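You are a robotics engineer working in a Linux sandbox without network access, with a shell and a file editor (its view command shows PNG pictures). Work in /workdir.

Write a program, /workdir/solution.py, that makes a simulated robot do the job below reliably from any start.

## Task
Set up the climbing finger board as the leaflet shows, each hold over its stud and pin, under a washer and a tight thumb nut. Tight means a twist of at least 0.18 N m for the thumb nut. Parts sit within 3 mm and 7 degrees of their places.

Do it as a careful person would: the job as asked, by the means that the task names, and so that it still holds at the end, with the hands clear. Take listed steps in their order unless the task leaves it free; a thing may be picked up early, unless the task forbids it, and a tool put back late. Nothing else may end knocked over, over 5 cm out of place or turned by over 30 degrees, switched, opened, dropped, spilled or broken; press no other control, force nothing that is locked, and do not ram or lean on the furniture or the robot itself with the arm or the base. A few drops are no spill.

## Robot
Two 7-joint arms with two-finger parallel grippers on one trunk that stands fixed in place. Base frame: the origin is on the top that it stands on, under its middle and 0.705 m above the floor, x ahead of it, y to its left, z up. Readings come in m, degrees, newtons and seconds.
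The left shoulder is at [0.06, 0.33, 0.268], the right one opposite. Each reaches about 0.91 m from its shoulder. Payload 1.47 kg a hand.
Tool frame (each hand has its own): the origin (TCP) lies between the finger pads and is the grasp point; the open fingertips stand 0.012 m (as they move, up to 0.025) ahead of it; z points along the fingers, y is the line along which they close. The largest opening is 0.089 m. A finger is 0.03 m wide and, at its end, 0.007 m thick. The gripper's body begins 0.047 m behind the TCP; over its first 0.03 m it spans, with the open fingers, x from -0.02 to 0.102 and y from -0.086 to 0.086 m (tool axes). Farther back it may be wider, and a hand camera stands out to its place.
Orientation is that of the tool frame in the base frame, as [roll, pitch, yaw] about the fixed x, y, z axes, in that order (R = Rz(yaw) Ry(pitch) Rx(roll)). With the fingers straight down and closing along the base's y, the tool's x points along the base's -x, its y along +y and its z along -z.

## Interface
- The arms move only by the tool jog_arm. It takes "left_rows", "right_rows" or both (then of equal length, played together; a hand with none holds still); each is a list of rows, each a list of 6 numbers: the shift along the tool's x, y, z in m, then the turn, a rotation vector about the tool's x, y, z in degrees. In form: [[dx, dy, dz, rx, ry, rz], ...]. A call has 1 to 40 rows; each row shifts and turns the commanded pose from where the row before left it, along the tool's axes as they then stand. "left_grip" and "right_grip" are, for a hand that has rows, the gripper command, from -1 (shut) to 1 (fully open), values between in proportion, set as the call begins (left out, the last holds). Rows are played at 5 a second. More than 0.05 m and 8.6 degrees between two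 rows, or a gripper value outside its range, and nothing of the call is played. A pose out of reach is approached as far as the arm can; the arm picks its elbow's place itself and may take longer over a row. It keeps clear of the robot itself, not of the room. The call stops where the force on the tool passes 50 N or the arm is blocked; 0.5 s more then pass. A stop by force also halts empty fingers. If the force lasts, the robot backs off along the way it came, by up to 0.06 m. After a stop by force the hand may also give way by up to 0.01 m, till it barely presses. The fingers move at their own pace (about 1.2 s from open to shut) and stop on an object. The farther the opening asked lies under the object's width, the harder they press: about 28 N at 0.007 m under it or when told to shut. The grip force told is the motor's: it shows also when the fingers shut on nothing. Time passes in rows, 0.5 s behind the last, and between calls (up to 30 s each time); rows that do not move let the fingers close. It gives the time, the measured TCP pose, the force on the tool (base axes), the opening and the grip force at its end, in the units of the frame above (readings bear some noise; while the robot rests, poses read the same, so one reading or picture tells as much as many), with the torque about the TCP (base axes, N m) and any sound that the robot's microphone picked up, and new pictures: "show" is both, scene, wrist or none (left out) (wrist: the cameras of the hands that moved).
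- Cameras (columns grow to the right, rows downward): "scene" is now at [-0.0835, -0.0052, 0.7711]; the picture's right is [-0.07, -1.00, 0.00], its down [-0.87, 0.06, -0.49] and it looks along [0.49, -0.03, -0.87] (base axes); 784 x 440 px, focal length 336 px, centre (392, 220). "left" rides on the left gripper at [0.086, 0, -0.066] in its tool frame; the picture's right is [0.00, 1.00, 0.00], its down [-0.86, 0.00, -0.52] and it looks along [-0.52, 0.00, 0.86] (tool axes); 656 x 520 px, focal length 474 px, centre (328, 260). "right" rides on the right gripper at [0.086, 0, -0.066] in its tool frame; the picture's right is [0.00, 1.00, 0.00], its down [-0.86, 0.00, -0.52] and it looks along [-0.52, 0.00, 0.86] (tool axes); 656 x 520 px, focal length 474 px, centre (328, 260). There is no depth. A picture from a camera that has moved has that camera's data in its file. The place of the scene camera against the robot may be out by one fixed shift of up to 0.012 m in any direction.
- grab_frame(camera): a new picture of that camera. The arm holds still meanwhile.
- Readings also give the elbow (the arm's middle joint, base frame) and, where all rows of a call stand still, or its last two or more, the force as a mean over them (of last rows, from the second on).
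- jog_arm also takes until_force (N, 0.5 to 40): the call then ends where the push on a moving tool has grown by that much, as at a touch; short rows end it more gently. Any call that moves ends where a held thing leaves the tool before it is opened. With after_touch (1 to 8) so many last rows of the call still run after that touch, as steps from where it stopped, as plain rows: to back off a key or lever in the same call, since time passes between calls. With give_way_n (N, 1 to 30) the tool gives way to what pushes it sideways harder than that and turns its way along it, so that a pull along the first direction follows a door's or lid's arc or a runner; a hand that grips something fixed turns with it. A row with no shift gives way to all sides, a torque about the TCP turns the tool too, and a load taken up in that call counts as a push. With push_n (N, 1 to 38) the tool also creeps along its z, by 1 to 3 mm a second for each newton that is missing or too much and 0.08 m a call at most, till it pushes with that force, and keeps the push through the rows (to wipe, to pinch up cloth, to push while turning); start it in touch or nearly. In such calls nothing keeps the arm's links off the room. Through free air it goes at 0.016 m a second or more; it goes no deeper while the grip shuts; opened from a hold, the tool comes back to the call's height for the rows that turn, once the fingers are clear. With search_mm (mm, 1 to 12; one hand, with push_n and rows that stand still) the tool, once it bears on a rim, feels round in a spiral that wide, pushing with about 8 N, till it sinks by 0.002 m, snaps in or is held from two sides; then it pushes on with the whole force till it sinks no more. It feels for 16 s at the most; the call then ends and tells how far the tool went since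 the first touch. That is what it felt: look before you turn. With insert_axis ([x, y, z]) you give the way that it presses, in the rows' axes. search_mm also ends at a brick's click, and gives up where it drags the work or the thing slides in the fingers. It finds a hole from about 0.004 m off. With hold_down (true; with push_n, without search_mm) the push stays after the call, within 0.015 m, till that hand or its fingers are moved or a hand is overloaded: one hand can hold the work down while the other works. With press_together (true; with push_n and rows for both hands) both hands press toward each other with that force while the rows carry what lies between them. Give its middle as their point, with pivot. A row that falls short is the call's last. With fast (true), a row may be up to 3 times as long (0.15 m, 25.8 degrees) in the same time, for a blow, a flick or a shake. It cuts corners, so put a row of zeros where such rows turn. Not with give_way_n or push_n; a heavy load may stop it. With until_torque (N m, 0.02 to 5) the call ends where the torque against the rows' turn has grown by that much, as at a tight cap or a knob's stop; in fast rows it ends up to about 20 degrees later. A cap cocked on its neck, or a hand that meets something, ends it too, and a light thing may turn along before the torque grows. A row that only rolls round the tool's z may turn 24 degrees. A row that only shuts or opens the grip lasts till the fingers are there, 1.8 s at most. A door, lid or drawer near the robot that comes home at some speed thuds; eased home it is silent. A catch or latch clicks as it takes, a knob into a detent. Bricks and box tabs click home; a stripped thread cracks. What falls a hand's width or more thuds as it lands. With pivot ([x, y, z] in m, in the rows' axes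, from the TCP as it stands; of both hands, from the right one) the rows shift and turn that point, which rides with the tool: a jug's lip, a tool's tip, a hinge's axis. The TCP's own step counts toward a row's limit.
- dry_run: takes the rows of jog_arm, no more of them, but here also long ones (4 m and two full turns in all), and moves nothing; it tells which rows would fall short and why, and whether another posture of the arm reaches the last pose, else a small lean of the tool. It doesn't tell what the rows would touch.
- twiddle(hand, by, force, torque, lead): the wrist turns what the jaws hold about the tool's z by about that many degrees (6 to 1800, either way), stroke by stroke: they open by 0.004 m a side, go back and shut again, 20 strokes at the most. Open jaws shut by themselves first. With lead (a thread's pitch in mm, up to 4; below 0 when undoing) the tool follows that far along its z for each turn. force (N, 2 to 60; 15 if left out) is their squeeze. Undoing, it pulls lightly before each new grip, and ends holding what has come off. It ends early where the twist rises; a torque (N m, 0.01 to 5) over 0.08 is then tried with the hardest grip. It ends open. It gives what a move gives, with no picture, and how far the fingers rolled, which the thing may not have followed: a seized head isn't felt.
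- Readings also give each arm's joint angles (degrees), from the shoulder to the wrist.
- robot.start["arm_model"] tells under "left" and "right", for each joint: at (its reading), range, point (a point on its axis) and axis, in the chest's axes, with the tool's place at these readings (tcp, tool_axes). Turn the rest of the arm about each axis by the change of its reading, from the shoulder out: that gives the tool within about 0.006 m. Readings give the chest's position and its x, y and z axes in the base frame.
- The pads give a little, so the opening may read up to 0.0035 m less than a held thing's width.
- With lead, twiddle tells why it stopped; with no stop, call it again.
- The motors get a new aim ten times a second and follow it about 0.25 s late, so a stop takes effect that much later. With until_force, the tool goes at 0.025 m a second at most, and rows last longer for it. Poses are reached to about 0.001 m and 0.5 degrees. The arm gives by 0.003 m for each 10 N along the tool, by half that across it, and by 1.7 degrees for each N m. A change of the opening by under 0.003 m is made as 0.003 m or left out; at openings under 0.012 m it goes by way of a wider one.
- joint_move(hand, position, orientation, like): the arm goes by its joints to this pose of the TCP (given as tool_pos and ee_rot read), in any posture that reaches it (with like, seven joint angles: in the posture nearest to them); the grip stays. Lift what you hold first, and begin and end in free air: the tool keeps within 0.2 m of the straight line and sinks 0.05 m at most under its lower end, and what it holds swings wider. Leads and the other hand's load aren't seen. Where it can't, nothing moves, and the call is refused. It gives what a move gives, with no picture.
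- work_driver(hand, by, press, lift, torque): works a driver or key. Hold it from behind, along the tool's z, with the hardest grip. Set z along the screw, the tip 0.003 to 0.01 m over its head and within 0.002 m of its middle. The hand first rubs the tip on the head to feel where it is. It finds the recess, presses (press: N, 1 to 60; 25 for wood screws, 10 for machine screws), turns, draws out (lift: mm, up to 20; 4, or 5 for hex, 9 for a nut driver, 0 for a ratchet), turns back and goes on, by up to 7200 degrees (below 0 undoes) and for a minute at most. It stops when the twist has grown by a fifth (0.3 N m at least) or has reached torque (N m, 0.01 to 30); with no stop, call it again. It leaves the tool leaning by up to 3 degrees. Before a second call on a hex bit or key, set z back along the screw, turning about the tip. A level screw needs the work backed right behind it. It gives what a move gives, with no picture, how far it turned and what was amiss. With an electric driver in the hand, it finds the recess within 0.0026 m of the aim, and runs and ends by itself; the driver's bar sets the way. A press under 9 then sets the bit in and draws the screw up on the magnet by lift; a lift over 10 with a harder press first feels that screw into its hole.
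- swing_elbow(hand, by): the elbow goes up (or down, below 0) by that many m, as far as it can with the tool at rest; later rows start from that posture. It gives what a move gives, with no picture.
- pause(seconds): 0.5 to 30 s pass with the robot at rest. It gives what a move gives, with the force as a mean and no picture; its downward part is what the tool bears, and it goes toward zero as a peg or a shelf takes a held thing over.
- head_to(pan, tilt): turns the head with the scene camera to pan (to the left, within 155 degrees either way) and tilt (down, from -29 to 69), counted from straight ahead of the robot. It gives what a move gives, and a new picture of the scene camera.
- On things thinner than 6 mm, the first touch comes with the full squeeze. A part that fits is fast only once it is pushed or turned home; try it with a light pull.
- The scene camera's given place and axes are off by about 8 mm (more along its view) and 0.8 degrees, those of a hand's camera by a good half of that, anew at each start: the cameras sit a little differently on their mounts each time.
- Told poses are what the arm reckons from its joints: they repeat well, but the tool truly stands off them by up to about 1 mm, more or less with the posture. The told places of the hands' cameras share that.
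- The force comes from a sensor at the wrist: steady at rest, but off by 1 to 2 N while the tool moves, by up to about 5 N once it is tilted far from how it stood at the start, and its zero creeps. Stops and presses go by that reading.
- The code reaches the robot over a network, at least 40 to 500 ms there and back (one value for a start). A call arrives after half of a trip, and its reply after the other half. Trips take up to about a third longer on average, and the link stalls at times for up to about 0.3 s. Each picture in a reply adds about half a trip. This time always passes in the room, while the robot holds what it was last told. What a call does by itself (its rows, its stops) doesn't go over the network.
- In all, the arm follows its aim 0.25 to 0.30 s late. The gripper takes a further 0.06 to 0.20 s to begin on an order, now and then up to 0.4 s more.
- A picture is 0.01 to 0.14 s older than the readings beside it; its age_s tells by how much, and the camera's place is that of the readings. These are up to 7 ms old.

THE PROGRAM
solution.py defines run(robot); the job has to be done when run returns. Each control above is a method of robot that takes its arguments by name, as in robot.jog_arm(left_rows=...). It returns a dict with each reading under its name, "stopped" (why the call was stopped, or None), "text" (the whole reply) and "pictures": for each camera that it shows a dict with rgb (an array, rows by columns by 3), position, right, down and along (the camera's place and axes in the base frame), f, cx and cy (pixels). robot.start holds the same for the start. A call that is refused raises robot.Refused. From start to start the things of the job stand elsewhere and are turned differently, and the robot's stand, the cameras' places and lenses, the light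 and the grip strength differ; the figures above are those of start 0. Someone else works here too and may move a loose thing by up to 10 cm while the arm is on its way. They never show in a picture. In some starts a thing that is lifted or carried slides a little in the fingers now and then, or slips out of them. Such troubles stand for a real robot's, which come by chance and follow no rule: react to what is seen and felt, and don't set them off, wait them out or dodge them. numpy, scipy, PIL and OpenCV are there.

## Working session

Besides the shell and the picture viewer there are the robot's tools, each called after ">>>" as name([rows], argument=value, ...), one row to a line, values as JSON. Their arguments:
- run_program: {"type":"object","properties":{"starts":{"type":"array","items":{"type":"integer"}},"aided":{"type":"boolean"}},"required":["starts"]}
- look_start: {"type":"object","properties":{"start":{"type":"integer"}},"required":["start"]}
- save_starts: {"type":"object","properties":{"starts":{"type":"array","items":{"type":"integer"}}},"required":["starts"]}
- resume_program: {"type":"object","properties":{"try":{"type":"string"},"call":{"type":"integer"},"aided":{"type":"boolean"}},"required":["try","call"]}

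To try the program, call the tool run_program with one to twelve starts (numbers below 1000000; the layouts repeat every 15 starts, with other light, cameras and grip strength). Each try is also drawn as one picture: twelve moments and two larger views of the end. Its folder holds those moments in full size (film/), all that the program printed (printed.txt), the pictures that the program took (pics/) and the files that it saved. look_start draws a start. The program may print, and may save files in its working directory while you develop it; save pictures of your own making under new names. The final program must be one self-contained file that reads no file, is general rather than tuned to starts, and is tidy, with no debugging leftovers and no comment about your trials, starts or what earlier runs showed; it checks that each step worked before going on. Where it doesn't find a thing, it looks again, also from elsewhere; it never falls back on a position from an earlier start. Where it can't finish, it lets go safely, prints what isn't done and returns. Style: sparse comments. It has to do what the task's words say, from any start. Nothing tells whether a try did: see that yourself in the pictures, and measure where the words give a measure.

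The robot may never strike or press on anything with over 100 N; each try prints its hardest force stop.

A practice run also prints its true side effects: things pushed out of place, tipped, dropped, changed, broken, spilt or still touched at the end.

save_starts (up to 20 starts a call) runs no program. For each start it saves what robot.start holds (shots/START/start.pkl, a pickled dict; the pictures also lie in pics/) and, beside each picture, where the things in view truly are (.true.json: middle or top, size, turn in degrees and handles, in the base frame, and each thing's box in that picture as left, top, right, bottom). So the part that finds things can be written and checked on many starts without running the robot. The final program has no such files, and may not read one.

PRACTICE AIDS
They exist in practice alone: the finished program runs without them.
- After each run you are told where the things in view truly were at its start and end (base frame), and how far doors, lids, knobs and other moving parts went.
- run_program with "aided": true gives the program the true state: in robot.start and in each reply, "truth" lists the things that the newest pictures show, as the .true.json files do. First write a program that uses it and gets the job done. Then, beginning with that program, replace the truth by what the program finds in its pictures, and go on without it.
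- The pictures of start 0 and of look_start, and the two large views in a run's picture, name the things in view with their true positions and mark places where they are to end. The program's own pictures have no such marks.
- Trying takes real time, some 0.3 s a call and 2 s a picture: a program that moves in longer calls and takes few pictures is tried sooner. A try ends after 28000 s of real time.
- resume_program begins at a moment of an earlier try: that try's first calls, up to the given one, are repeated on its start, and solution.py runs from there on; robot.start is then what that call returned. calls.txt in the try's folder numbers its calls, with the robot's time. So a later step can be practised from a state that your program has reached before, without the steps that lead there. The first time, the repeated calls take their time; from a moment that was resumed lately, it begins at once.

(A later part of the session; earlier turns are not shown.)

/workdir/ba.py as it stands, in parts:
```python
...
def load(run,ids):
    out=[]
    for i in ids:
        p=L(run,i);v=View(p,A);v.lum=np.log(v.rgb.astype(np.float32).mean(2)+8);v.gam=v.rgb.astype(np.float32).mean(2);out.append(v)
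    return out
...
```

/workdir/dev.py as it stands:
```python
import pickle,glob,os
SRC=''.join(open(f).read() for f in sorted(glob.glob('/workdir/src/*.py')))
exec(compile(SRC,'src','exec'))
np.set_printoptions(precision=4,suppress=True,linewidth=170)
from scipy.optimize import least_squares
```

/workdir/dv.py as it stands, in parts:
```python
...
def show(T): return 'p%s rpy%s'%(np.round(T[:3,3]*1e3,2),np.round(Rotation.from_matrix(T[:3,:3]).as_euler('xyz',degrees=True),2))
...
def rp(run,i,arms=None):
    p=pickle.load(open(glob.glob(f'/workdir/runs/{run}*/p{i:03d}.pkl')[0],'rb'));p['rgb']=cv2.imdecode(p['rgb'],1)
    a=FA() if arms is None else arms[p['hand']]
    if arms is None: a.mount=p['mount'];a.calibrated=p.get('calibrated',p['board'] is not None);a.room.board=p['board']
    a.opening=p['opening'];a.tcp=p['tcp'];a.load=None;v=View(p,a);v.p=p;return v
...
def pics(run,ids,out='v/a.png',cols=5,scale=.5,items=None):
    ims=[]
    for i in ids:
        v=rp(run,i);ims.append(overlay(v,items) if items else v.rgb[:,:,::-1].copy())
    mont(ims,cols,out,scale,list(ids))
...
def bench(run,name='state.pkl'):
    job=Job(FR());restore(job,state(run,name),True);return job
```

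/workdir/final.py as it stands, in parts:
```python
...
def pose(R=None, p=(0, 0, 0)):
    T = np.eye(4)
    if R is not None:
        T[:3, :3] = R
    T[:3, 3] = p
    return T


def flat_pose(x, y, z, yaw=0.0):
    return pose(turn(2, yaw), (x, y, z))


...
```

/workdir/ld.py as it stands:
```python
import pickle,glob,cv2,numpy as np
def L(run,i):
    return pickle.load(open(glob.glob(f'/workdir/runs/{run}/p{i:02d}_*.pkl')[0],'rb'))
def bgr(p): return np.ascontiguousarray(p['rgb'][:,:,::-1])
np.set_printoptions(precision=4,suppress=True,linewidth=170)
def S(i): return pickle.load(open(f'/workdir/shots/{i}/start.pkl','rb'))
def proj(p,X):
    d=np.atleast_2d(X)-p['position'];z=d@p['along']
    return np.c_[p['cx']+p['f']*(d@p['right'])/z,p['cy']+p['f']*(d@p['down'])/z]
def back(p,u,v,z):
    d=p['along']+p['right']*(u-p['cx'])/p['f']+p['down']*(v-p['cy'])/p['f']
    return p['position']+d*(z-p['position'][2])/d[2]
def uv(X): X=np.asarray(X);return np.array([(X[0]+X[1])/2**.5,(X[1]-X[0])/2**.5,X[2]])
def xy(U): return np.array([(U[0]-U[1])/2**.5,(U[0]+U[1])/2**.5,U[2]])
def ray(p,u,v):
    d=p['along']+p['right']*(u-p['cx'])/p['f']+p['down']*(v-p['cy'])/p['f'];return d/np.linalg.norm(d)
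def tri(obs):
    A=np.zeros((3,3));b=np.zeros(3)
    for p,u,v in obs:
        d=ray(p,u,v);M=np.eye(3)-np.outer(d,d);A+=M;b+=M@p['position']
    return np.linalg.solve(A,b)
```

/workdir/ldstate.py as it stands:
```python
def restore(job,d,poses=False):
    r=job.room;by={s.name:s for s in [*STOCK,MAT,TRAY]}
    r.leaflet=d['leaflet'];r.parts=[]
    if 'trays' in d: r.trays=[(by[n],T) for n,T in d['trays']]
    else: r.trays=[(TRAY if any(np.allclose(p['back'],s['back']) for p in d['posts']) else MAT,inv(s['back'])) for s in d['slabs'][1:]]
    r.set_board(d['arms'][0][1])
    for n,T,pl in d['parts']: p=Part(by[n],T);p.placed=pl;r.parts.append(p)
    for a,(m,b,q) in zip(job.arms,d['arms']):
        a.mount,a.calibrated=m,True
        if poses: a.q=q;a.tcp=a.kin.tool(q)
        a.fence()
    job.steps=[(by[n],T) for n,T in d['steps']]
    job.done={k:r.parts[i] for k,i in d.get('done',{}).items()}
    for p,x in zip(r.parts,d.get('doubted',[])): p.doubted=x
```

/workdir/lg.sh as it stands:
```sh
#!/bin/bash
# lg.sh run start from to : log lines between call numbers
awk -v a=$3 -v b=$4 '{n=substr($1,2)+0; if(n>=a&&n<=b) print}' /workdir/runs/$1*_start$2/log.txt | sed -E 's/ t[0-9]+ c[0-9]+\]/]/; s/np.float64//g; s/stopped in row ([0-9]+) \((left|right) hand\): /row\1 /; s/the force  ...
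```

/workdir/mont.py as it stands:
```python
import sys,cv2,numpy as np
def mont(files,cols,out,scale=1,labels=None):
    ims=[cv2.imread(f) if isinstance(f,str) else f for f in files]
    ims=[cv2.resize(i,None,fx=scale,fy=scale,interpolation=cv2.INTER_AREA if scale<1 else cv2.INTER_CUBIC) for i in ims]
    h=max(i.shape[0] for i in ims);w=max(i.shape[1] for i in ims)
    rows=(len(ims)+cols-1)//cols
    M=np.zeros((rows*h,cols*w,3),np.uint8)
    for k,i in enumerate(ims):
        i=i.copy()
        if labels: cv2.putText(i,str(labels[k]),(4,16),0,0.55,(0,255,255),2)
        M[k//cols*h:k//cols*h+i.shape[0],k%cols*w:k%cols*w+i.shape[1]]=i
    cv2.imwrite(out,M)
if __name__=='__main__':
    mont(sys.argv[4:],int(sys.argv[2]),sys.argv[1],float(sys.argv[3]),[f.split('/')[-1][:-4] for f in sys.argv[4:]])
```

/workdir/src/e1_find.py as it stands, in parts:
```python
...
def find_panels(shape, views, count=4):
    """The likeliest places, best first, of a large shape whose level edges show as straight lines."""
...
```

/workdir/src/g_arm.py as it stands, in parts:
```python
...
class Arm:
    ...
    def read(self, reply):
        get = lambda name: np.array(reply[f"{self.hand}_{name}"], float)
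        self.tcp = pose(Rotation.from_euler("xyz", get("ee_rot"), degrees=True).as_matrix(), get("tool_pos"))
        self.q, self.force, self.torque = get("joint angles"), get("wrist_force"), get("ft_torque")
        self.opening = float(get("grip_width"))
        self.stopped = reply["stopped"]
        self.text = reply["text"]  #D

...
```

View /workdir/v/a.png

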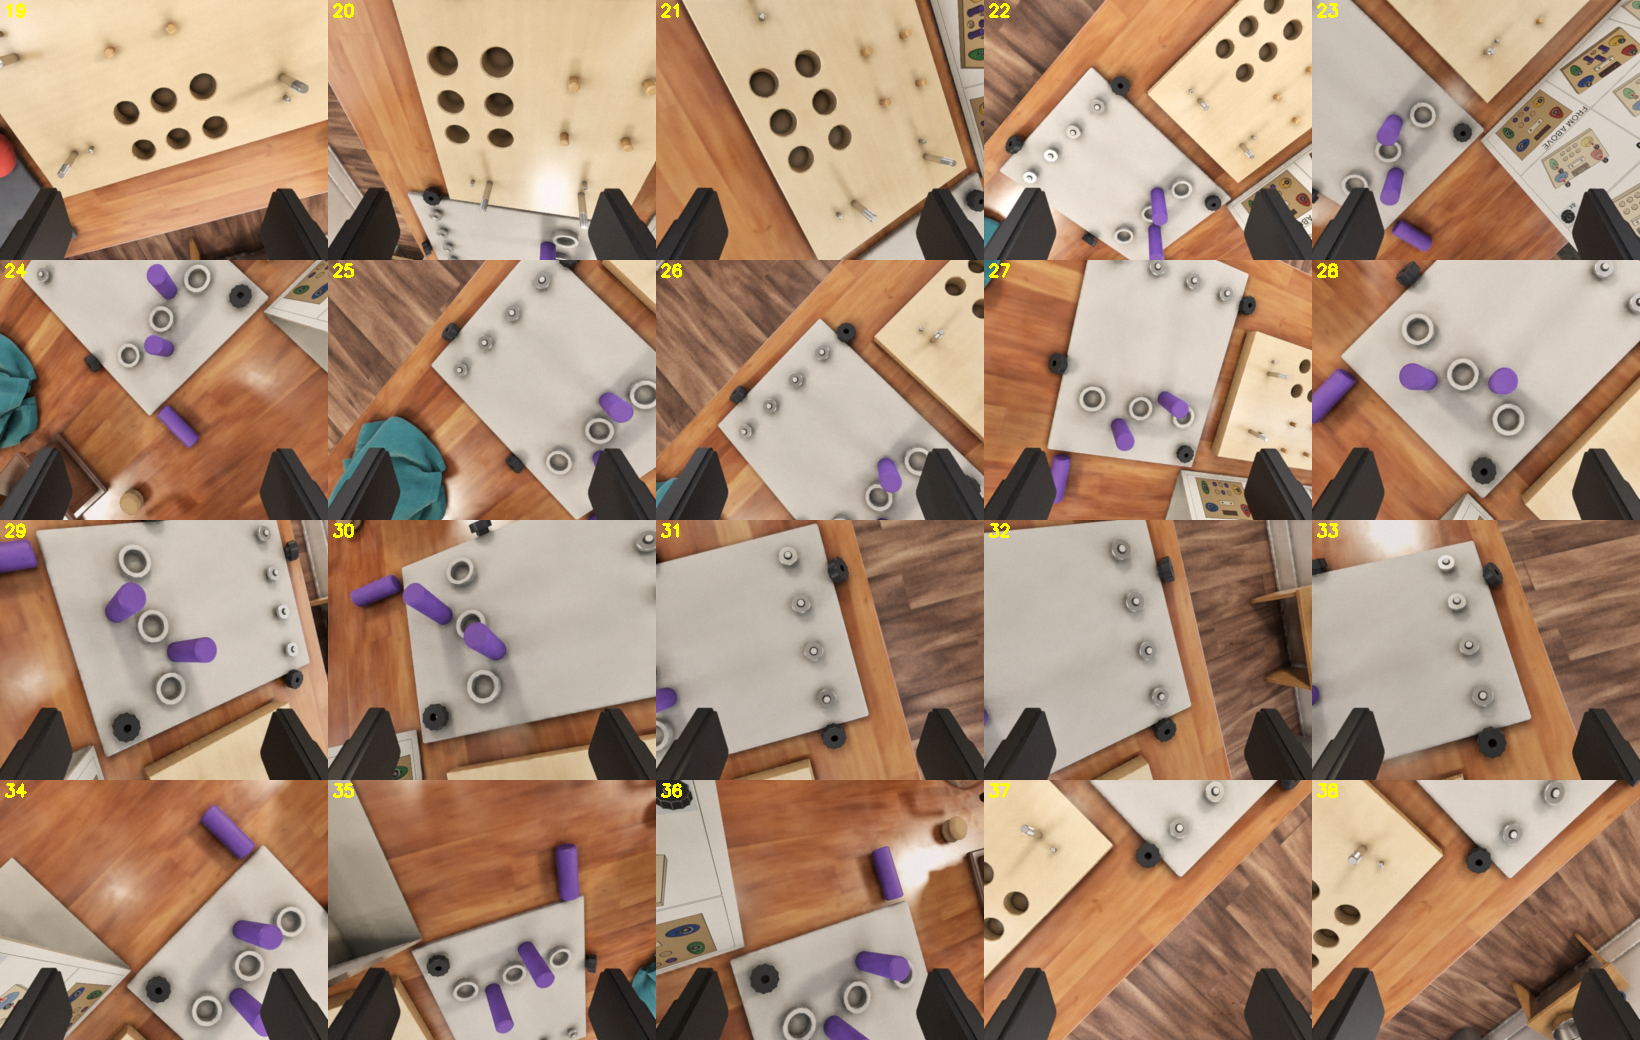

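```bash
cd /workdir && cat > w1.py <<'EOF'
exec(open('dv.py').read())
V=[rp('027_start67',i) for i in range(22,28)]
for f in find_panels(MAT,V,8): print(show(f.pose),'%.2f seen %.2f'%(f.score,f.seen))
T=flat_pose(.6558,.2975,0,45)
f=fit(MAT,T,V,(10, 10, 0.1, 0.02, 0.02, 3), reaches=(10, 6, 3, 2));print(show(f.pose),f.score,f.seen)
for t in (0,180):
    g=fit(TRAY,f.pose@flat_pose(0,0,0,t),V,(3,3,.1,.02,.02,1),reaches=(3,2));print(g.score,g.holes)
EOF
python w1.py; ./lg.sh 027 44 470 560 170 | grep -v -E "hemmed|swing_elbow|TOUCH"
```

```text
p[480.9  129.14   0.07] rpy[-0.   -0.01 45.13] 0.75 seen 0.34
p[428.97 180.35   0.06] rpy[   0.      0.   -134.87] 0.65 seen 0.35
p[658.03 297.87  -0.1 ] rpy[-0.    0.   45.16] 0.65 seen 0.66
p[403.12 160.38  -0.  ] rpy[   0.     -0.   -134.83] 0.57 seen 0.21
p[686.78 268.9   -0.05] rpy[   0.      0.01 -134.83] 0.50 seen 0.64
p[725.24 296.09  -0.06] rpy[ -0.01  -0.   135.17] 0.48 seen 0.64
p[410.09 468.67   0.02] rpy[ -0.     0.   134.68] 0.40 seen 0.37
p[389.79 450.73   0.02] rpy[  0.    -0.   -46.64] 0.38 seen 0.37
p[658.03 297.88  -0.1 ] rpy[-0.    0.   45.16] 0.6458782355498776 0.6612040133779264
0.6404302249416489 0.8768420743970832
0.43489863303566734 0.0018447449969699568
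[472 p99] board p[415.3 94.4 -0.4] r[0.0 0.1 44.8] sc 0.70 seen 0.24
[472 p99] seen_at thumb nut p[-0.3 0.4 0.3] r[1.6 -0.8 17.3] sc 0.80 h 0.81 seen 1.00
[472 p99] STEP 12
[474 p99] PLAN thumb nut True left cost 2.1 p[657.5 501.3 29.5] r[179.5 0.7 36.4] -> p[382.5 -22.3 88.9] r[-180.0 -9.9 30.0] open 42
[477 p100] track thumb nut p[646.9 494.0 1.8] r[-7.6 -9.9 -96.4] sc 0.83 h 0.97 seen 1.00 last 0.83 moved 1.1 turn 2.6
[479 p101] track thumb nut p[646.7 493.9 2.2] r[-8.2 -9.9 -97.5] sc 0.81 h 0.95 seen 1.00 last 0.81 moved 0.4 turn 1.4
[481 p101] closed 29.3 of 28.4 F [-0.7 -0.9 0.6] p[-0.2 0.3 -0.7] r[-0.1 0.0 -0.0]
[482 p101] lifted [-0.2 0.7 -0.5]
[487 p102] in hand thumb nut [ 0.31 -0.07 0.34] [-0.14 0.74 -0.13] sc 0.85 h 0.81 seen 0.73 open 29.3
[487 p102] board p[416.2 96.3 1.4] r[-0.0 -0.0 44.9] sc 0.92 seen 0.26
[489 p102] aimed p[1.1 0.5 0.4] r[0.1 -0.3 -0.2]
[491 p102] left 4.0 F [-1.2 -0.9 0.7] p[378.3 -25.0 64.8] r[0.1 -0.3 -105.2]
[491 p102] feel [-0.6 -0.3 0.4] tw 0.000 [378.28 -25. 64.83]
[492 p102] feel [-0.1 -0.4 0.6] tw 0.000 [377.69 -24.91 63.93]
[493 p102] feel [-0.3 -0.6 0.6] tw 0.000 [377.59 -24.91 63.83]
[494 p102] feel [-0.1 -0.3 -0.1] tw 0.000 [377.39 -25.11 62.63]
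[495 p102] feel [ 0. -0.3 0. ] tw 0.000 [377.39 -25.11 61.63]
[496 p102] left -1.5 F [-0.7 -1.1 0.8] p[376.8 -25.4 59.3] r[0.1 -0.3 -105.1]
[500 p104] board p[416.3 95.2 1.5] r[-0.1 -0.1 44.8] sc 0.93 seen 0.32
[500 p104] seen_at thumb nut p[0.6 -0.2 0.1] r[0.2 -0.6 29.3] sc 0.88 h 0.97 seen 1.00
[507 p105] board p[414.9 93.7 -0.7] r[-0.0 -0.0 44.6] sc 0.88 seen 0.13
[508 p105] straddle right [-78.4 -12.7 122.1 133.8 16.7 40.6 -57.3] p[375.8 -26.2 89.1] r[180.0 0.0 88.9] [-2.26 -1.59 -0. ]
[509 p105] right twiddle {'by': 600} | None | fingers rolled: 600.0 strokes: 4 F [ 0.6 -0.3 -0.2] z87.5
[509 p105] turned 600 of 2803 [-56.5 -54.6 92.6 129.2 62.3 66.4 152.1] gap 12.7 p[376.3 -25.6 87.5] r[-179.7 0.3 -151.1]
[510 p105] right twiddle {'by': 600} | None | fingers rolled: 600.0 strokes: 5 F [ 0.3 -0.6 -0.4] z85.2
[510 p105] turned 1200 of 2803 [-59.6 -34.6 101.3 131.1 44.8 51. 43.3] gap 41.0 p[376.1 -24.9 85.2] r[179.8 -0.6 -31.2]
[511 p105] right twiddle {'by': 600} | None | fingers rolled: 600.0 strokes: 5 F [ 0.5 -0.8 -0.3] z83.2
[511 p105] turned 1800 of 2803 [-57.7 -46.8 96.4 129.7 56.2 60.1 96.2] gap 34.2 p[375.6 -26.0 83.2] r[179.9 -0.5 -91.7]
[512 p105] right twiddle {'by': 600} | TIGHT | fingers rolled: 370.0 strokes: 4 stopped: ~ F [ 0.7 -0.2 -0.1] z82.4
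[513 p105] right twiddle {'by': 120} | TIGHT | fingers rolled: 1.0 strokes: 2 stopped: ~ F [ 0.6 -0.2 -0.5] z82.2
[513 p105] turned 2171 of 2803 [-58.2 -41.6 98.5 130.6 52.4 55.9 72.7] gap 41.0 p[374.1 -24.8 82.2] r[-180.0 0.0 -65.8]
[513 p105] REFUSED twiddle was refused: -2171.0 is not a number from -1800 to 1800
[513 p105] TROUBLE twiddle was refused: -2171.0 is not a number from -1800 to 1800
[523 p108] board p[414.2 94.8 0.9] r[-0.1 -0.0 44.3] sc 0.90 seen 0.93
[523 p108] look_around [ 0.38 -0.03 0.06] 3 [] 17
[525 p109] board p[412.8 95.0 0.0] r[-0.0 -0.1 44.4] sc 0.89 seen 0.29
[526 p109] straddle right [ 40.8 7.4 3.4 135. -0.5 37.2 -64.8] p[373.7 -24.7 81.4] r[179.7 -0.3 109.3] [-0.79 -0.11 -0. ]
[527 p109] right twiddle {'by': 600} | TIGHT | fingers rolled: 16.0 strokes: 2 stopped: ~ F [ 0.8 -0.2 -0.5] z81.5
[528 p109] right twiddle {'by': 120} | TIGHT | fingers rolled: 1.0 strokes: 2 stopped: ~ F [ 1.1 -0.5 -0.6] z81.4
[528 p109] turned 31 of 266 [ 41.3 7.4 2.9 135. -0.5 37.3 -44.6] gap 41.0 p[374.0 -24.8 81.4] r[179.8 -0.3 89.1]
[532 p111] board p[413.9 95.0 0.6] r[-0.0 -0.2 44.1] sc 0.87 seen 0.26
[532 p111] seen_at thumb nut p[0.1 0.1 -0.2] r[2.1 -0.3 14.2] sc 0.75 h 0.67 seen 1.00
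[532 p111] STEP 13
[533 p111] PLAN thumb nut True left cost 0.9 p[727.7 376.2 36.7] r[-180.0 0.0 111.5] -> p[528.9 137.0 88.7] r[179.8 -0.0 120.0] open 42
[536 p112] track thumb nut p[729.3 375.5 8.9] r[0.0 0.0 -83.8] sc 0.99 h 1.00 seen 1.00 last 0.99 moved 1.8 turn 0.3
[543 p113] track thumb nut p[728.8 376.1 10.3] r[0.0 0.0 -83.7] sc 0.88 h 0.95 seen 1.00 last 0.90 moved 1.6 turn 0.1
[547 p113] closed 28.7 of 28.4 F [ 0. -0.2 0.9] p[0.1 0.3 -0.2] r[-0.1 -0.3 -0.3]
[549 p113] lifted [-0.1 0.2 -0.4]
[556 p113] REFUSED joint_move was refused: it found no way there; nothing moved
[556 p113] refused leg 2 [114.1 -15.1 -95.9 90.1 -6.1 64.7 124.3] [ 78.92 28.28 -61.96 115.91 30.94 54.05 120.75] p[528.9 137.0 121.5] r[179.8 -0.0 120.0] gap 36.0
[560 p114] in hand thumb nut [-0.18 -0.02 0.11] [-0.24 0.59 0.07] sc 0.93 h 0.98 seen 0.71 open 28.7
[560 p114] board p[414.0 95.6 0.5] r[0.1 -0.0 44.3] sc 0.85 seen 0.33
```

```bash
cd /workdir && ./lg.sh 027 61 350 560 170 | grep -v -E "hemmed|swing_elbow|TOUCH"; ./lg.sh 027 51 360 400 170 | grep -v -E "hemmed|swing_elbow|TOUCH"
```

```text
[351 p78] in hand washer [-0.4 0.09 0.11] [-0.38 1.11 0.03] sc 0.84 h 0.77 seen 0.80 open 22.1
[351 p78] board p[415.7 93.9 0.0] r[0.1 -0.0 45.0] sc 0.83 seen 0.29
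[353 p78] aimed p[0.1 -0.3 0.0] r[-0.1 -0.0 -0.3]
[355 p78] left -0.3 F [ 0.5 0.3 -0.3] p[378.4 -26.6 54.4] r[-0.0 0.0 0.1]
[356 p79] level p[0.4 -0.2 0.5] r[-0.6 -0.7 0.1] sc 0.86 h 0.75
[361 p81] board p[416.1 93.9 -0.1] r[0.1 -0.1 45.0] sc 0.88 seen 0.35
[361 p81] seen_at washer p[-0.4 -0.3 0.4] r[-1.7 -0.2 0.8] sc 0.83 h 0.84 seen 1.00
[361 p81] STEP 9
[361 p81] PLAN washer True left cost 3.4 p[804.5 270.4 49.4] r[180.0 -20.0 -10.7] -> p[533.1 137.6 80.1] r[-179.9 -20.0 -0.0] open 36
[365 p82] track washer p[803.1 271.3 24.8] r[0.0 0.0 -12.9] sc 0.23 h 0.32 seen 1.00 last 0.24 moved 1.0 turn 2.2
[365 p82] TROUBLE the washer is not where it was
[371 p85] look_around [0.8 0.27 0.03] 3 [] 17
[371 p85] PLAN washer True left cost 4.1 p[805.9 270.1 45.7] r[-180.0 -20.0 -39.7] -> p[532.3 136.6 80.1] r[-179.9 -20.0 -30.0] open 36
[374 p86] track washer p[806.3 271.0 19.3] r[-0.0 -0.0 -6.9] sc 0.81 h 0.85 seen 1.00 last 0.82 moved 1.9 turn 2.8
[381 p87] track washer p[806.2 270.9 18.4] r[-0.0 -0.0 -10.3] sc 0.73 h 0.85 seen 1.00 last 0.74 moved 1.0 turn 0.5
[386 p87] closed 12.4 of 22.0 F [0.4 1.2 3.3] p[1.6 -1.5 -3.1] r[-0.1 0.1 0.1]
[387 p87] TROUBLE the fingers missed the washer
[401 p90] look_around [0.81 0.27 0.02] 3 [] 17
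[401 p90] PLAN washer True left cost 5.4 p[805.8 268.7 45.6] r[180.0 -20.0 -8.4] -> p[532.0 137.6 80.1] r[-179.9 -20.0 -0.0] open 36
[404 p91] track washer p[805.2 269.6 17.8] r[-0.0 0.0 -11.9] sc 0.85 h 0.86 seen 1.00 last 0.84 moved 1.1 turn 3.5
[412 p92] track washer p[805.2 269.5 17.6] r[-0.0 -0.0 -5.5] sc 0.79 h 0.88 seen 1.00 last 0.79 moved 0.3 turn 2.9
[415 p92] closed 12.0 of 22.0 F [0.5 0.2 3.6] p[1.8 -0.9 -2.3] r[0.1 0.5 0.1]
[416 p92] TROUBLE the fingers missed the washer
[431 p95] look_around [0.81 0.27 0.02] 3 [] 17
[431 p95] PLAN washer True left cost 5.9 p[807.6 272.1 45.7] r[180.0 -20.0 -39.0] -> p[531.9 136.9 80.1] r[-179.9 -20.0 -30.0] open 36
[434 p96] track washer p[807.1 272.5 17.9] r[-0.0 -0.0 -6.0] sc 0.84 h 0.82 seen 1.00 last 0.84 moved 0.8 turn 2.9
[443 p97] track washer p[807.1 272.6 17.4] r[-0.0 -0.0 -8.0] sc 0.79 h 0.73 seen 1.00 last 0.76 moved 0.5 turn 1.0
[447 p97] closed 12.8 of 22.0 F [0.8 1.2 3. ] p[1.7 -1.1 -2.5] r[-0.1 0.1 -0.2]
[448 p97] TROUBLE the fingers missed the washer
[462 p100] look_around [0.81 0.27 0.02] 3 [] 17
[462 p100] PLAN washer True left cost 5.0 p[806.3 269.0 46.0] r[180.0 20.0 141.7] -> p[532.0 137.6 80.1] r[179.9 20.0 180.0] open 36
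[465 p101] track washer p[804.4 271.9 18.3] r[0.0 0.0 -9.8] sc 0.48 h 0.63 seen 1.00 last 0.47 moved 2.3 turn 1.4
[473 p102] track washer p[804.4 271.5 17.3] r[0.0 -0.0 -5.6] sc 0.40 h 0.41 seen 1.00 last 0.41 moved 1.1 turn 2.8
[477 p102] closed 12.0 of 22.0 F [0.2 0.7 3.1] p[-1.4 0.7 -2.7] r[0.1 0.0 0.1]
[478 p102] TROUBLE the fingers missed the washer
[492 p105] look_around [0.8 0.27 0.02] 3 [] 17
[492 p105] PLAN washer True left cost 6.0 p[810.0 270.4 43.1] r[-180.0 15.0 173.3] -> p[532.5 134.5 79.5] r[180.0 14.9 120.0] open 36
[495 p106] track washer p[806.5 271.6 15.8] r[-0.0 -0.0 -5.9] sc 0.43 h 0.40 seen 1.00 last 0.44 moved 0.7 turn 0.7
[504 p107] track washer p[806.3 271.4 15.9] r[-0.0 -0.0 -5.3] sc 0.31 h 0.24 seen 1.00 last 0.21 moved 0.2 turn 1.4
[504 p107] TROUBLE the washer is not where it was
[517 p110] look_around [0.81 0.27 0.02] 3 [] 17
[517 p110] PLAN washer True left cost 6.5 p[805.2 270.9 42.5] r[-180.0 15.0 142.9] -> p[529.6 138.2 79.5] r[179.9 15.0 150.0] open 36
[520 p111] track washer p[806.0 271.3 16.5] r[-0.0 0.0 -5.9] sc 0.50 h 0.66 seen 1.00 last 0.51 moved 1.1 turn 1.2
[530 p112] track washer p[806.0 271.2 16.3] r[0.0 0.0 -6.3] sc 0.48 h 0.53 seen 1.00 last 0.46 moved 0.2 turn 0.8
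[535 p112] closed 12.8 of 22.0 F [-0.3 1.1 3.6] p[-1.2 1.9 -3.8] r[-0.0 0.0 -0.2]
[536 p112] TROUBLE the fingers missed the washer
[550 p115] look_around [0.81 0.27 0.02] 3 [] 17
[550 p115] PLAN washer True left cost 6.6 p[803.7 269.8 42.8] r[-180.0 15.0 175.3] -> p[530.1 138.7 79.5] r[180.0 14.9 120.0] open 36
[553 p116] track washer p[804.1 270.6 16.8] r[-0.0 -0.0 -4.2] sc 0.47 h 0.43 seen 1.00 last 0.46 moved 1.2 turn 0.5
[362 p82] track washer p[806.4 270.0 17.9] r[-0.0 -0.0 11.3] sc 0.80 h 0.88 seen 1.00 last 0.84 moved 1.5 turn 1.0
[371 p83] track washer p[806.4 270.3 17.3] r[0.0 -0.0 8.9] sc 0.74 h 0.76 seen 1.00 last 0.74 moved 0.6 turn 1.4
[376 p83] left jog_arm {'left_grip': -0.7303370786516854} | row1 the held thing left the tool| ~ F [-0.7 -0.1 1.4] z48.2
[376 p83] closed 11.7 of 22.0 F [-0.7 -0.1 1.4] p[1.2 -0.9 -3.1] r[0.3 0.1 0.0]
[377 p83] TROUBLE the fingers missed the washer
[390 p86] look_around [0.81 0.27 0.02] 3 [] 17
[390 p86] PLAN washer True left cost 6.1 p[803.9 267.3 39.7] r[-180.0 30.0 -137.7] -> p[523.2 133.2 80.8] r[180.0 30.1 -150.0] open 27
[392 p87] track washer p[809.1 272.2 15.0] r[0.0 -0.0 12.2] sc 0.79 h 0.99 seen 1.00 last 0.81 moved 0.4 turn 0.1
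```

```bash
cd /workdir && ./lg.sh 027 61 371 387 210; echo; ./lg.sh 027 51 360 377 210; echo; grep -h "closed" runs/027*/log.txt | grep "of 22.0" | sed -E 's/.*closed//' | awk '{print}' | cut -c1-80 | head -70
```

```text
[371 p85] look_around [0.8 0.27 0.03] 3 [] 17
[371 p85] PLAN washer True left cost 4.1 p[805.9 270.1 45.7] r[-180.0 -20.0 -39.7] -> p[532.3 136.6 80.1] r[-179.9 -20.0 -30.0] open 36
[374 p86] track washer p[806.3 271.0 19.3] r[-0.0 -0.0 -6.9] sc 0.81 h 0.85 seen 1.00 last 0.82 moved 1.9 turn 2.8
[375 p86] hemmed [ 165.8 -57. -152.1 62. -13.2 49.4 -33.7] gap 37.1 real 41.5 z 105.5
[376 p86] hemmed [ 164.3 -58.7 -149.3 62.3 -16.8 48.5 -32.3] gap 27.1 real 33.9 z 93.6
[377 p86] left swing_elbow {'by': 0.03} | None | left hand out of reach, approached as far as the arm can: row 1 F [ 0.5 0.7 -0.1] z93.7
[378 p86] hemmed [ 167.8 -58.1 -156. 62.7 -9.6 46.6 -35.7] gap 34.4 real 37.3 z 81.6
[379 p86] hemmed [ 167.8 -59.4 -155.9 62.5 -10.1 45.6 -35.7] gap 28.0 real 34.3 z 70.1
[380 p86] hemmed [ 166.8 -60.9 -154. 62.5 -12.9 44.6 -34.6] gap 18.6 real 25.1 z 57.8
[381 p87] track washer p[806.2 270.9 18.4] r[-0.0 -0.0 -10.3] sc 0.73 h 0.85 seen 1.00 last 0.74 moved 1.0 turn 0.5
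[382 p87] left swing_elbow {'by': 0.03} | None | left hand out of reach, approached as far as the arm can: row 1 F [ 0.1 0.5 -0.4] z58.1
[383 p87] hemmed [ 171.4 -59.3 -162.3 62.6 -2.8 44.1 -39.4] gap 30.5 real 31.4 z 58.1
[384 p87] hemmed [ 169.8 -60.5 -159.4 62.6 -6.6 43.6 -37.7] gap 25.1 real 30.5 z 50.6
[385 p87] hemmed [ 169.8 -61.1 -159.3 62.5 -6.8 43.1 -37.7] gap 22.1 real 28.2 z 45.3
[386 p87] closed 12.4 of 22.0 F [0.4 1.2 3.3] p[1.6 -1.5 -3.1] r[-0.1 0.1 0.1]
[387 p87] TROUBLE the fingers missed the washer

[362 p82] track washer p[806.4 270.0 17.9] r[-0.0 -0.0 11.3] sc 0.80 h 0.88 seen 1.00 last 0.84 moved 1.5 turn 1.0
[363 p82] hemmed [ 164.9 -59.5 -149.2 57.6 -13.5 53.9 -44.3] gap 21.9 real 28.6 z 107.5
[364 p82] left swing_elbow {'by': 0.03} | None | left hand out of reach, approached as far as the arm can: row 1 F [-0.7 0.3 -0.1] z107.8
[365 p82] hemmed [ 168.6 -58.6 -157. 58.2 -5.4 52.2 -48. ] gap 32.8 real 34.4 z 97.0
[366 p82] hemmed [ 167. -60. -153.9 58.6 -9. 51.2 -46.6] gap 22.8 real 29.2 z 86.4
[367 p82] left swing_elbow {'by': 0.03} | None | left hand out of reach, approached as far as the arm can: row 1 F [-0.4 0.2 0.4] z87.6
[368 p82] hemmed [ 171.5 -59.3 -162.4 58.8 0.3 50.1 -50.9] gap 29.5 real 30.2 z 76.1
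[369 p82] hemmed [ 171.5 -60.4 -162.2 58.5 -0.1 49.4 -50.9] gap 27.3 real 28.0 z 66.5
[370 p82] hemmed [ 169.9 -62. -159.2 58.1 -3.7 48.7 -49.6] gap 16.8 real 23.3 z 56.3
[371 p83] track washer p[806.4 270.3 17.3] r[0.0 -0.0 8.9] sc 0.74 h 0.76 seen 1.00 last 0.74 moved 0.6 turn 1.4
[372 p83] left swing_elbow {'by': 0.03} | None | left hand out of reach, approached as far as the arm can: row 1 F [-0.4 0. 0.4] z56.0
[373 p83] hemmed [ 168.7 -62.3 -157.1 58.4 -6.1 48.6 -48.5] gap 13.1 real 19.8 z 56.2
[374 p83] left swing_elbow {'by': 0.03} | None | left hand out of reach, approached as far as the arm can: row 1 F [-0.6 0.1 0.2] z56.2
[375 p83] hemmed [ 174.6 -61.7 -167.9 58.3 6.2 47.8 -54.2] gap 21.6 real 22.5 z 45.4
[376 p83] left jog_arm {'left_grip': -0.7303370786516854} | row1 the held thing left the tool| ~ F [-0.7 -0.1 1.4] z48.2
[376 p83] closed 11.7 of 22.0 F [-0.7 -0.1 1.4] p[1.2 -0.9 -3.1] r[0.3 0.1 0.0]
[377 p83] TROUBLE the fingers missed the washer

 21.6 of 22.0 F [ 0.4 -0.2  1. ] p[0.0 -0.4 0.4] r[0.1 -0.2 -0.1]
 22.0 of 22.0 F [ 0.3 -0.2  0.7] p[-0.6 0.8 0.3] r[0.0 -0.1 -0.2]
 22.0 of 22.0 F [0.2 0.1 1.1] p[-0.2 1.1 0.6] r[0.1 -0.1 -0.1]
 21.6 of 22.0 F [0.3 0.2 1.2] p[-0.2 0.8 -0.1] r[0.1 -0.2 0.1]
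 21.6 of 22.0 F [-0.2  0.8  0.4] p[-0.5 0.2 0.6] r[-0.1 -0.1 -0.1]
 21.6 of 22.0 F [0.  0.8 0.4] p[0.4 0.1 -0.5] r[-0.0 -0.1 0.2]
 21.6 of 22.0 F [-0.2  0.2  0.3] p[-0.2 0.2 0.4] r[-0.1 0.1 0.0]
 21.6 of 22.0 F [-0.1  0.3  0.2] p[-0.1 0.4 0.3] r[0.1 0.0 0.2]
 22.0 of 22.0 F [-0.7 -0.5  0.4] p[-0.5 -0.0 -0.6] r[0.1 -0.2 -0.0]
 22.0 of 22.0 F [-0.8 -0.8  0.4] p[-0.0 0.1 0.0] r[-0.1 0.0 0.1]
 21.5 of 22.0 F [-0.6 -0.8  0.6] p[0.0 -0.4 -0.3] r[0.0 -0.1 -0.1]
 21.5 of 22.0 F [-0.4 -0.9  0.5] p[1.2 -0.6 -0.0] r[-0.1 0.1 0.2]
 21.7 of 22.0 F [-0.4  0.2 -1. ] p[0.1 -0.8 -0.9] r[0.1 0.1 -0.1]
 22.0 of 22.0 F [-0.2  0.4 -1.2] p[0.4 0.1 -0.1] r[0.1 -0.0 -0.1]
 21.7 of 22.0 F [-0.4  0.7 -1.4] p[-0.2 0.1 0.1] r[0.1 -0.0 -0.1]
 22.0 of 22.0 F [-0.3  0.5 -1.3] p[0.0 0.3 -0.3] r[-0.1 -0.0 0.0]
 21.6 of 22.0 F [-0.5  0.1  0. ] p[0.1 -0.4 0.1] r[0.2 0.2 -0.1]
 21.6 of 22.0 F [-0.7 -0.1  0.1] p[-0.8 -0.7 0.1] r[-0.0 0.0 -0.2]
 21.9 of 22.0 F [-0.3 -0.2  0.2] p[0.1 0.0 -0.1] r[-0.0 -0.1 0.0]
 11.7 of 22.0 F [-0.7 -0.1  1.4] p[1.2 -0.9 -3.1] r[0.3 0.1 0.0]
 21.6 of 22.0 F [-0.2 -0.4 -0.3] p[-0.0 -0.1 -0.3] r[0.1 0.1 0.1]
 22.1 of 22.0 F [-0.1  0.   0. ] p[-0.6 0.7 0.1] r[0.1 -0.1 -0.1]
 21.6 of 22.0 F [-0.4  0.2 -0.2] p[0.2 0.2 0.2] r[0.1 0.0 0.1]
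 21.6 of 22.0 F [-0.3  0.2 -0.1] p[0.4 -0.4 -0.2] r[-0.1 0.1 0.2]
 22.1 of 22.0 F [-0.1  0.1 -0.6] p[0.0 0.7 0.5] r[0.1 0.0 -0.2]
 22.0 of 22.0 F [-0.3 -0.1  0.3] p[-0.6 -0.3 -0.9] r[-0.0 -0.2 -0.0]
 21.7 of 22.0 F [-0.4 -0.2  0.2] p[0.2 0.4 -0.9] r[0.0 0.1 -0.1]
 21.7 of 22.0 F [-0.3 -0.2  0.2] p[-0.8 -0.2 0.6] r[0.0 0.0 -0.1]
 22.0 of 22.0 F [-0.3 -0.5  0.2] p[0.2 0.0 -0.4] r[0.1 0.1 -0.0]
 21.7 of 22.0 F [ 0.1 -0.3  0.2] p[-0.6 0.3 0.2] r[0.0 -0.1 -0.1]
 21.7 of 22.0 F [-0.3  0.1 -0.1] p[-0.3 0.5 -0.3] r[0.1 0.2 0.2]
 21.7 of 22.0 F [-0.1  0.2  0.8] p[0.0 -0.2 -1.0] r[-0.0 -0.0 0.1]
 21.7 of 22.0 F [-0.5  1.   0.2] p[0.0 -0.2 0.6] r[-0.0 -0.0 0.1]
 21.5 of 22.0 F [-0.2  0.   0.3] p[0.2 0.3 -0.0] r[0.1 -0.0 0.1]
 22.0 of 22.0 F [ 0.  -0.2  0.2] p[-0.2 0.1 0.1] r[-0.1 -0.0 0.3]
 22.0 of 22.0 F [ 0.2 -0.3  0.9] p[-0.0 -0.9 -0.5] r[-0.1 -0.0 0.0]
 22.0 of 22.0 F [ 1.  -0.4  0.9] p[0.2 1.2 1.1] r[-0.0 -0.0 -0.1]
 22.1 of 22.0 F [0.3 0.4 0.7] p[0.3 0.3 0.3] r[-0.2 -0.1 0.1]
 21.6 of 22.0 F [0.2 0.  0.3] p[1.0 0.5 -0.3] r[-0.0 -0.1 -0.0]
 21.6 of 22.0 F [ 0.3  0.2 -0.2] p[-0.0 0.2 0.2] r[-0.2 0.0 -0.1]
 21.6 of 22.0 F [ 0.3  0.  -0.1] p[0.2 -0.3 -0.0] r[-0.2 0.0 0.2]
 21.6 of 22.0 F [ 0.1  0.  -0.1] p[0.7 0.7 -0.2] r[-0.1 0.3 0.1]
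 21.6 of 22.0 F [0.5 0.2 0.1] p[0.2 0.2 -0.2] r[0.1 -0.1 -0.4]
 22.1 of 22.0 F [0.3 0.4 0.1] p[0.8 0.3 -0.1] r[-0.2 -0.1 -0.1]
 12.4 of 22.0 F [0.4 1.2 3.3] p[1.6 -1.5 -3.1] r[-0.1 0.1 0.1]
 12.0 of 22.0 F [0.5 0.2 3.6] p[1.8 -0.9 -2.3] r[0.1 0.5 0.1]
 12.8 of 22.0 F [0.8 1.2 3. ] p[1.7 -1.1 -2.5] r[-0.1 0.1 -0.2]
 12.0 of 22.0 F [0.2 0.7 3.1] p[-1.4 0.7 -2.7] r[0.1 0.0 0.1]
 12.8 of 22.0 F [-0.3  1.1  3.6] p[-1.2 1.9 -3.8] r[-0.0 0.0 -0.2]
 21.6 of 22.0 F [ 0.2  0.4 -0.1] p[0.5 0.3 0.9] r[-0.0 -0.1 -0.0]
```

```bash
cd /workdir && cat > w1.py <<'EOF'
exec(open('dv.py').read())
for d in sorted(glob.glob('runs/027_*')):
    run=os.path.basename(d)
    job=bench(run,'state0.pkl');room=job.room
    print(run,[(s.name,show(T)) for s,T in room.trays[1:]])
    print('    ',[(p.pose[:3,3]*1e3).round(1).tolist() for p in room.parts if p.shape is WASHER])
pics('027_start61',range(81,91),'v/a.png',5,.5)
EOF
python w1.py; ./lg.sh 027 61 280 362 150 | grep -E "PLAN|track|look_around"
```

```text
027_start42 [('tray', 'p[656.85 297.3   -0.2 ] rpy[-0.    0.01 45.07]')]
     [[683.5, 148.3, 14.3], [725.0, 189.1, 14.6], [766.1, 230.2, 14.9], [806.7, 271.1, 15.3]]
027_start43 [('tray', 'p[657.04 296.01  -0.07] rpy[ 0.01  0.01 44.82]')]
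     [[724.3, 187.8, 16.0], [683.2, 146.7, 16.1], [765.3, 228.7, 15.8], [806.2, 269.1, 16.4]]
027_start44 [('tray', 'p[656.42 298.72  -0.08] rpy[ 0.03 -0.01 44.92]')]
     [[805.0, 272.2, 18.0], [724.0, 190.4, 15.0], [765.5, 231.8, 15.0], [683.0, 149.4, 15.2]]
027_start48 [('tray', 'p[656.57 297.51  -0.15] rpy[ 0.05  0.03 45.08]')]
     [[682.8, 148.1, 18.7], [764.9, 230.4, 16.4], [806.1, 271.4, 16.3], [724.1, 189.4, 16.2]]
027_start51 [('tray', 'p[656.63 297.04  -0.17] rpy[ 0.    0.01 45.03]')]
     [[765.5, 230.1, 15.1], [683.5, 147.9, 15.4], [724.4, 188.8, 14.5], [805.0, 270.6, 18.2]]
027_start53 [('tray', 'p[656.5  297.66  -0.17] rpy[ 0.01  0.02 45.01]')]
     [[724.1, 189.2, 16.3], [765.2, 230.1, 16.3], [683.2, 148.1, 16.1], [806.0, 271.2, 16.6]]
027_start54 [('tray', 'p[656.85 297.89  -0.17] rpy[ 0.03  0.01 44.9 ]')]
     [[806.0, 271.2, 16.7], [724.0, 189.4, 15.9], [683.1, 148.7, 16.5], [765.0, 230.4, 16.6]]
027_start55 [('tray', 'p[667.24 289.25  -0.11] rpy[ 0.03  0.02 45.24]')]
     [[816.7, 263.5, 16.5], [694.3, 140.0, 17.1], [775.8, 222.3, 16.7], [735.1, 181.1, 16.3]]
027_start56 [('tray', 'p[657.5  297.27  -0.18] rpy[-0.    0.01 45.01]')]
     [[808.1, 272.2, 14.2], [724.9, 189.0, 14.2], [766.2, 230.3, 14.3], [683.3, 147.8, 14.9]]
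027_start60 [('tray', 'p[657.7  296.49  -0.03] rpy[ 0.04  0.01 44.84]')]
     [[683.9, 147.2, 16.5], [766.4, 229.5, 15.6], [725.1, 188.2, 15.8], [807.4, 270.1, 16.0]]
027_start61 [('tray', 'p[656.58 297.47  -0.09] rpy[ 0.    0.01 44.85]')]
     [[683.1, 148.5, 15.8], [724.3, 189.4, 14.9], [765.2, 230.4, 15.8], [802.2, 270.9, 24.8]]
027_start67 [('mat', 'p[428.97 180.35   0.06] rpy[   0.      0.   -134.87]')]
     []
[282 p70] track washer p[722.9 189.6 14.7] r[-0.0 0.0 -8.4] sc 0.83 h 0.96 seen 1.00 last 0.83 moved 1.4 turn 0.6
[291 p71] track washer p[723.2 189.5 15.1] r[-0.0 0.0 -7.7] sc 0.76 h 0.90 seen 1.00 last 0.82 moved 0.5 turn 0.1
[319 p75] PLAN washer True left cost 3.5 p[770.0 226.3 39.7] r[-180.0 -10.0 -40.5] -> p[381.4 -29.6 78.6] r[-180.0 -10.1 -30.0] open 36
[323 p76] track washer p[764.8 231.3 15.7] r[0.0 0.0 -10.7] sc 0.85 h 0.88 seen 1.00 last 0.87 moved 1.1 turn 0.2
[332 p77] track washer p[764.6 231.1 15.6] r[-0.0 -0.0 -11.1] sc 0.78 h 0.83 seen 1.00 last 0.83 moved 0.3 turn 0.6
[361 p81] PLAN washer True left cost 3.4 p[804.5 270.4 49.4] r[180.0 -20.0 -10.7] -> p[533.1 137.6 80.1] r[-179.9 -20.0 -0.0] open 36
```

View /workdir/v/a.png

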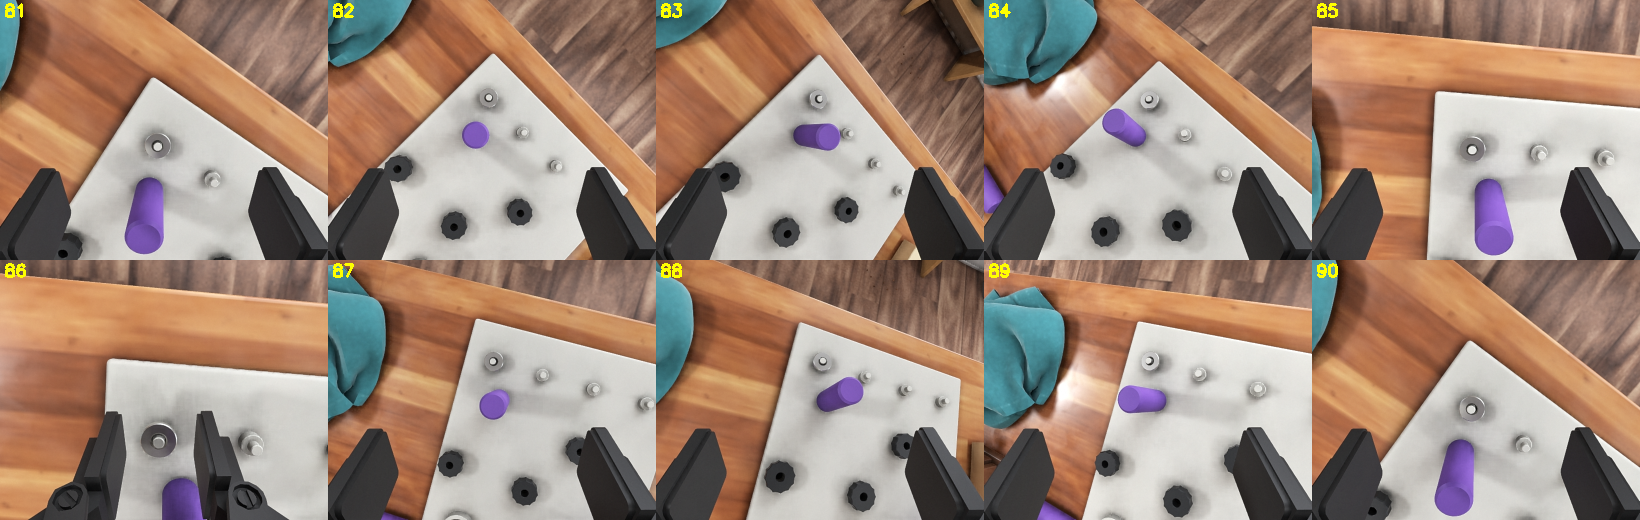

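```bash
cd /workdir && ./lg.sh 027 48 94 135 200 | grep -v -E "swing_elbow"; ./lg.sh 027 48 192 225 200 | grep -v -E "swing_elbow"; grep -h -B1 "turned" runs/02[467]*/log.txt | grep -A1 "'by': 120" | grep turned | sed -E 's/.*turned ([0-9]+) of ([0-9]+).*/\1 \2/' > /tmp/t.txt; python - <<'EOF'
import numpy as np
a=np.loadtxt('/tmp/t.txt');a=a[a[:,1]>1000]
print(len(a),np.percentile(a[:,0],[0,5,25,50,75,95,100]),np.percentile(a[:,1],[0,5,25,50,75,95,100]),np.sort(a[:,0]-a[:,1])[[0,1,2,3,4,-3,-2,-1]])
EOF
python - <<'EOF'
import pickle,glob
for f in glob.glob('/workdir/runs/*_start40/state0.pkl')+glob.glob('/workdir/runs/*_start25/state0.pkl')+glob.glob('/workdir/runs/*_start10/state0.pkl'):
    d=pickle.load(open(f,'rb'));print(f,[(s,T[:2,3].round(3)) for s,T in d['trays']])
EOF
cat ldstate.py
```

```text
[94 p30] SLIP jog_arm row4 the held thing left the tool
[94 p30] TROUBLE the dark rung slipped out of the fingers
[101 p33] look_around [ 0.18 -0.07 0.04] 3 [] 17
[101 p33] PLAN dark rung True right cost 2.1 p[187.3 -77.3 36.5] r[-180.0 0.0 45.8] -> p[360.6 148.2 54.0] r[-180.0 -0.0 -134.9] open 38
[104 p34] track dark rung p[186.6 -76.5 9.2] r[-1.2 0.3 -134.2] sc 0.84 h 0.85 seen 1.00 last 0.85 moved 1.0 turn 1.2
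[106 p35] track dark rung p[186.5 -76.9 8.9] r[-0.0 -0.0 -134.2] sc 0.78 h 0.95 seen 1.00 last 0.84 moved 0.4 turn 1.2
[108 p35] closed 23.9 of 24.0 F [-0.6 0. -0.2] p[0.5 -0.3 0.2] r[0.1 -0.2 -0.1]
[109 p35] lifted [ 0.6 -0.2 0.3]
[114 p36] in hand dark rung [ 0.35 -0.23 -0.16] [ 0.19 -0.14 0.12] sc 0.88 h 0.91 seen 0.52 open 23.9
[114 p36] board p[416.4 93.5 0.6] r[-0.0 -0.0 45.2] sc 0.89 seen 0.09
[116 p36] aimed p[0.8 -0.6 -0.1] r[0.0 0.3 -0.0]
[118 p36] right jog_arm {'until_force': 5} | row12 TOUCH | ~ F [-0.5 0.1 0.1] z54.0
[118 p36] left -0.4 F [-0.5 0.1 0.1] p[361.9 148.8 26.2] r[-0.0 0.1 45.2]
[123 p38] board p[416.7 93.5 0.5] r[-0.0 -0.0 45.1] sc 0.92 seen 0.26
[123 p38] seen_at dark rung p[0.4 -0.2 -0.3] r[0.1 -0.2 0.0] sc 0.90 h 0.87 seen 1.00
[123 p38] STEP 1
[123 p38] PLAN pale rung True right cost 6.9 p[68.4 -95.2 36.5] r[-180.0 -0.0 -134.9] -> p[374.3 87.7 54.4] r[-180.0 0.0 -134.9] open 38
[127 p39] track pale rung p[92.7 -70.5 8.6] r[0.0 -0.0 45.0] sc 0.97 h 0.99 seen 1.00 last 0.99 moved 0.7 turn 0.1
[129 p40] track pale rung p[92.6 -70.4 8.7] r[0.0 -0.0 45.0] sc 0.96 h 0.98 seen 0.94 last 0.95 moved 0.2 turn 0.0
[130 p40] TROUBLE the right arm fell short: None
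[192 p55] SLIP jog_arm row9 the held thing left the tool
[192 p55] TROUBLE the blue hold slipped out of the fingers
[200 p58] look_around [ 0.28 -0.26 0.04] 3 [] 17
[200 p58] PLAN blue hold True right cost 2.4 p[283.8 -260.8 33.6] r[180.0 -0.0 -139.1] -> p[454.2 209.5 52.1] r[180.0 0.1 -135.0] open 62
[204 p59] track blue hold p[286.2 -258.7 8.9] r[0.0 0.0 -139.1] sc 0.96 h 1.00 seen 1.00 last 0.96 moved 0.5 turn 0.1
[206 p60] track blue hold p[285.8 -258.8 9.3] r[-0.0 -0.0 -139.1] sc 0.94 h 0.98 seen 1.00 last 0.93 moved 0.6 turn 0.0
[207 p60] TROUBLE the right arm fell short: None
[215 p63] look_around [ 0.28 -0.26 0.02] 3 [] 17
[215 p63] PLAN blue hold True right cost 3.6 p[284.4 -260.5 33.6] r[180.0 -0.0 -139.1] -> p[454.2 209.5 52.1] r[180.0 0.1 -135.0] open 62
[217 p64] track blue hold p[286.1 -258.5 8.9] r[0.0 -0.0 -139.0] sc 0.96 h 1.00 seen 1.00 last 0.95 moved 0.6 turn 0.1
[219 p65] track blue hold p[285.9 -258.6 9.2] r[0.0 -0.0 -139.0] sc 0.94 h 0.99 seen 1.00 last 0.93 moved 0.4 turn 0.0
[220 p65] TROUBLE the right arm fell short: None
94 [2128.   2134.9  2150.   2165.5  2175.75 2288.75 2408.  ] [1660.   1783.95 2053.25 2204.5  2371.   2644.45 2803.  ] [-632. -579. -516. -486. -468.  395.  397.  491.]
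/workdir/runs/022_start40/state0.pkl [('mat', array([ 0.21 , -0.147])), ('tray', array([0.667, 0.29 ]))]
/workdir/runs/018_start25/state0.pkl [('mat', array([ 0.211, -0.147])), ('tray', array([0.669, 0.289]))]
def restore(job,d,poses=False):
    r=job.room;by={s.name:s for s in [*STOCK,MAT,TRAY]}
    r.leaflet=d['leaflet'];r.parts=[]
    if 'trays' in d: r.trays=[(by[n],T) for n,T in d['trays']]
    else: r.trays=[(TRAY if any(np.allclose(p['back'],s['back']) for p in d['posts']) else MAT,inv(s['back'])) for s in d['slabs'][1:]]
    r.set_board(d['arms'][0][1])
    for n,T,pl in d['parts']: p=Part(by[n],T);p.placed=pl;r.parts.append(p)
    for a,(m,b,q) in zip(job.arms,d['arms']):
        a.mount,a.calibrated=m,True
        if poses: a.q=q;a.tcp=a.kin.tool(q)
        a.fence()
    job.steps=[(by[n],T) for n,T in d['steps']]
    job.done={k:r.parts[i] for k,i in d.get('done',{}).items()}
    for p,x in zip(r.parts,d.get('doubted',[])): p.doubted=x
```

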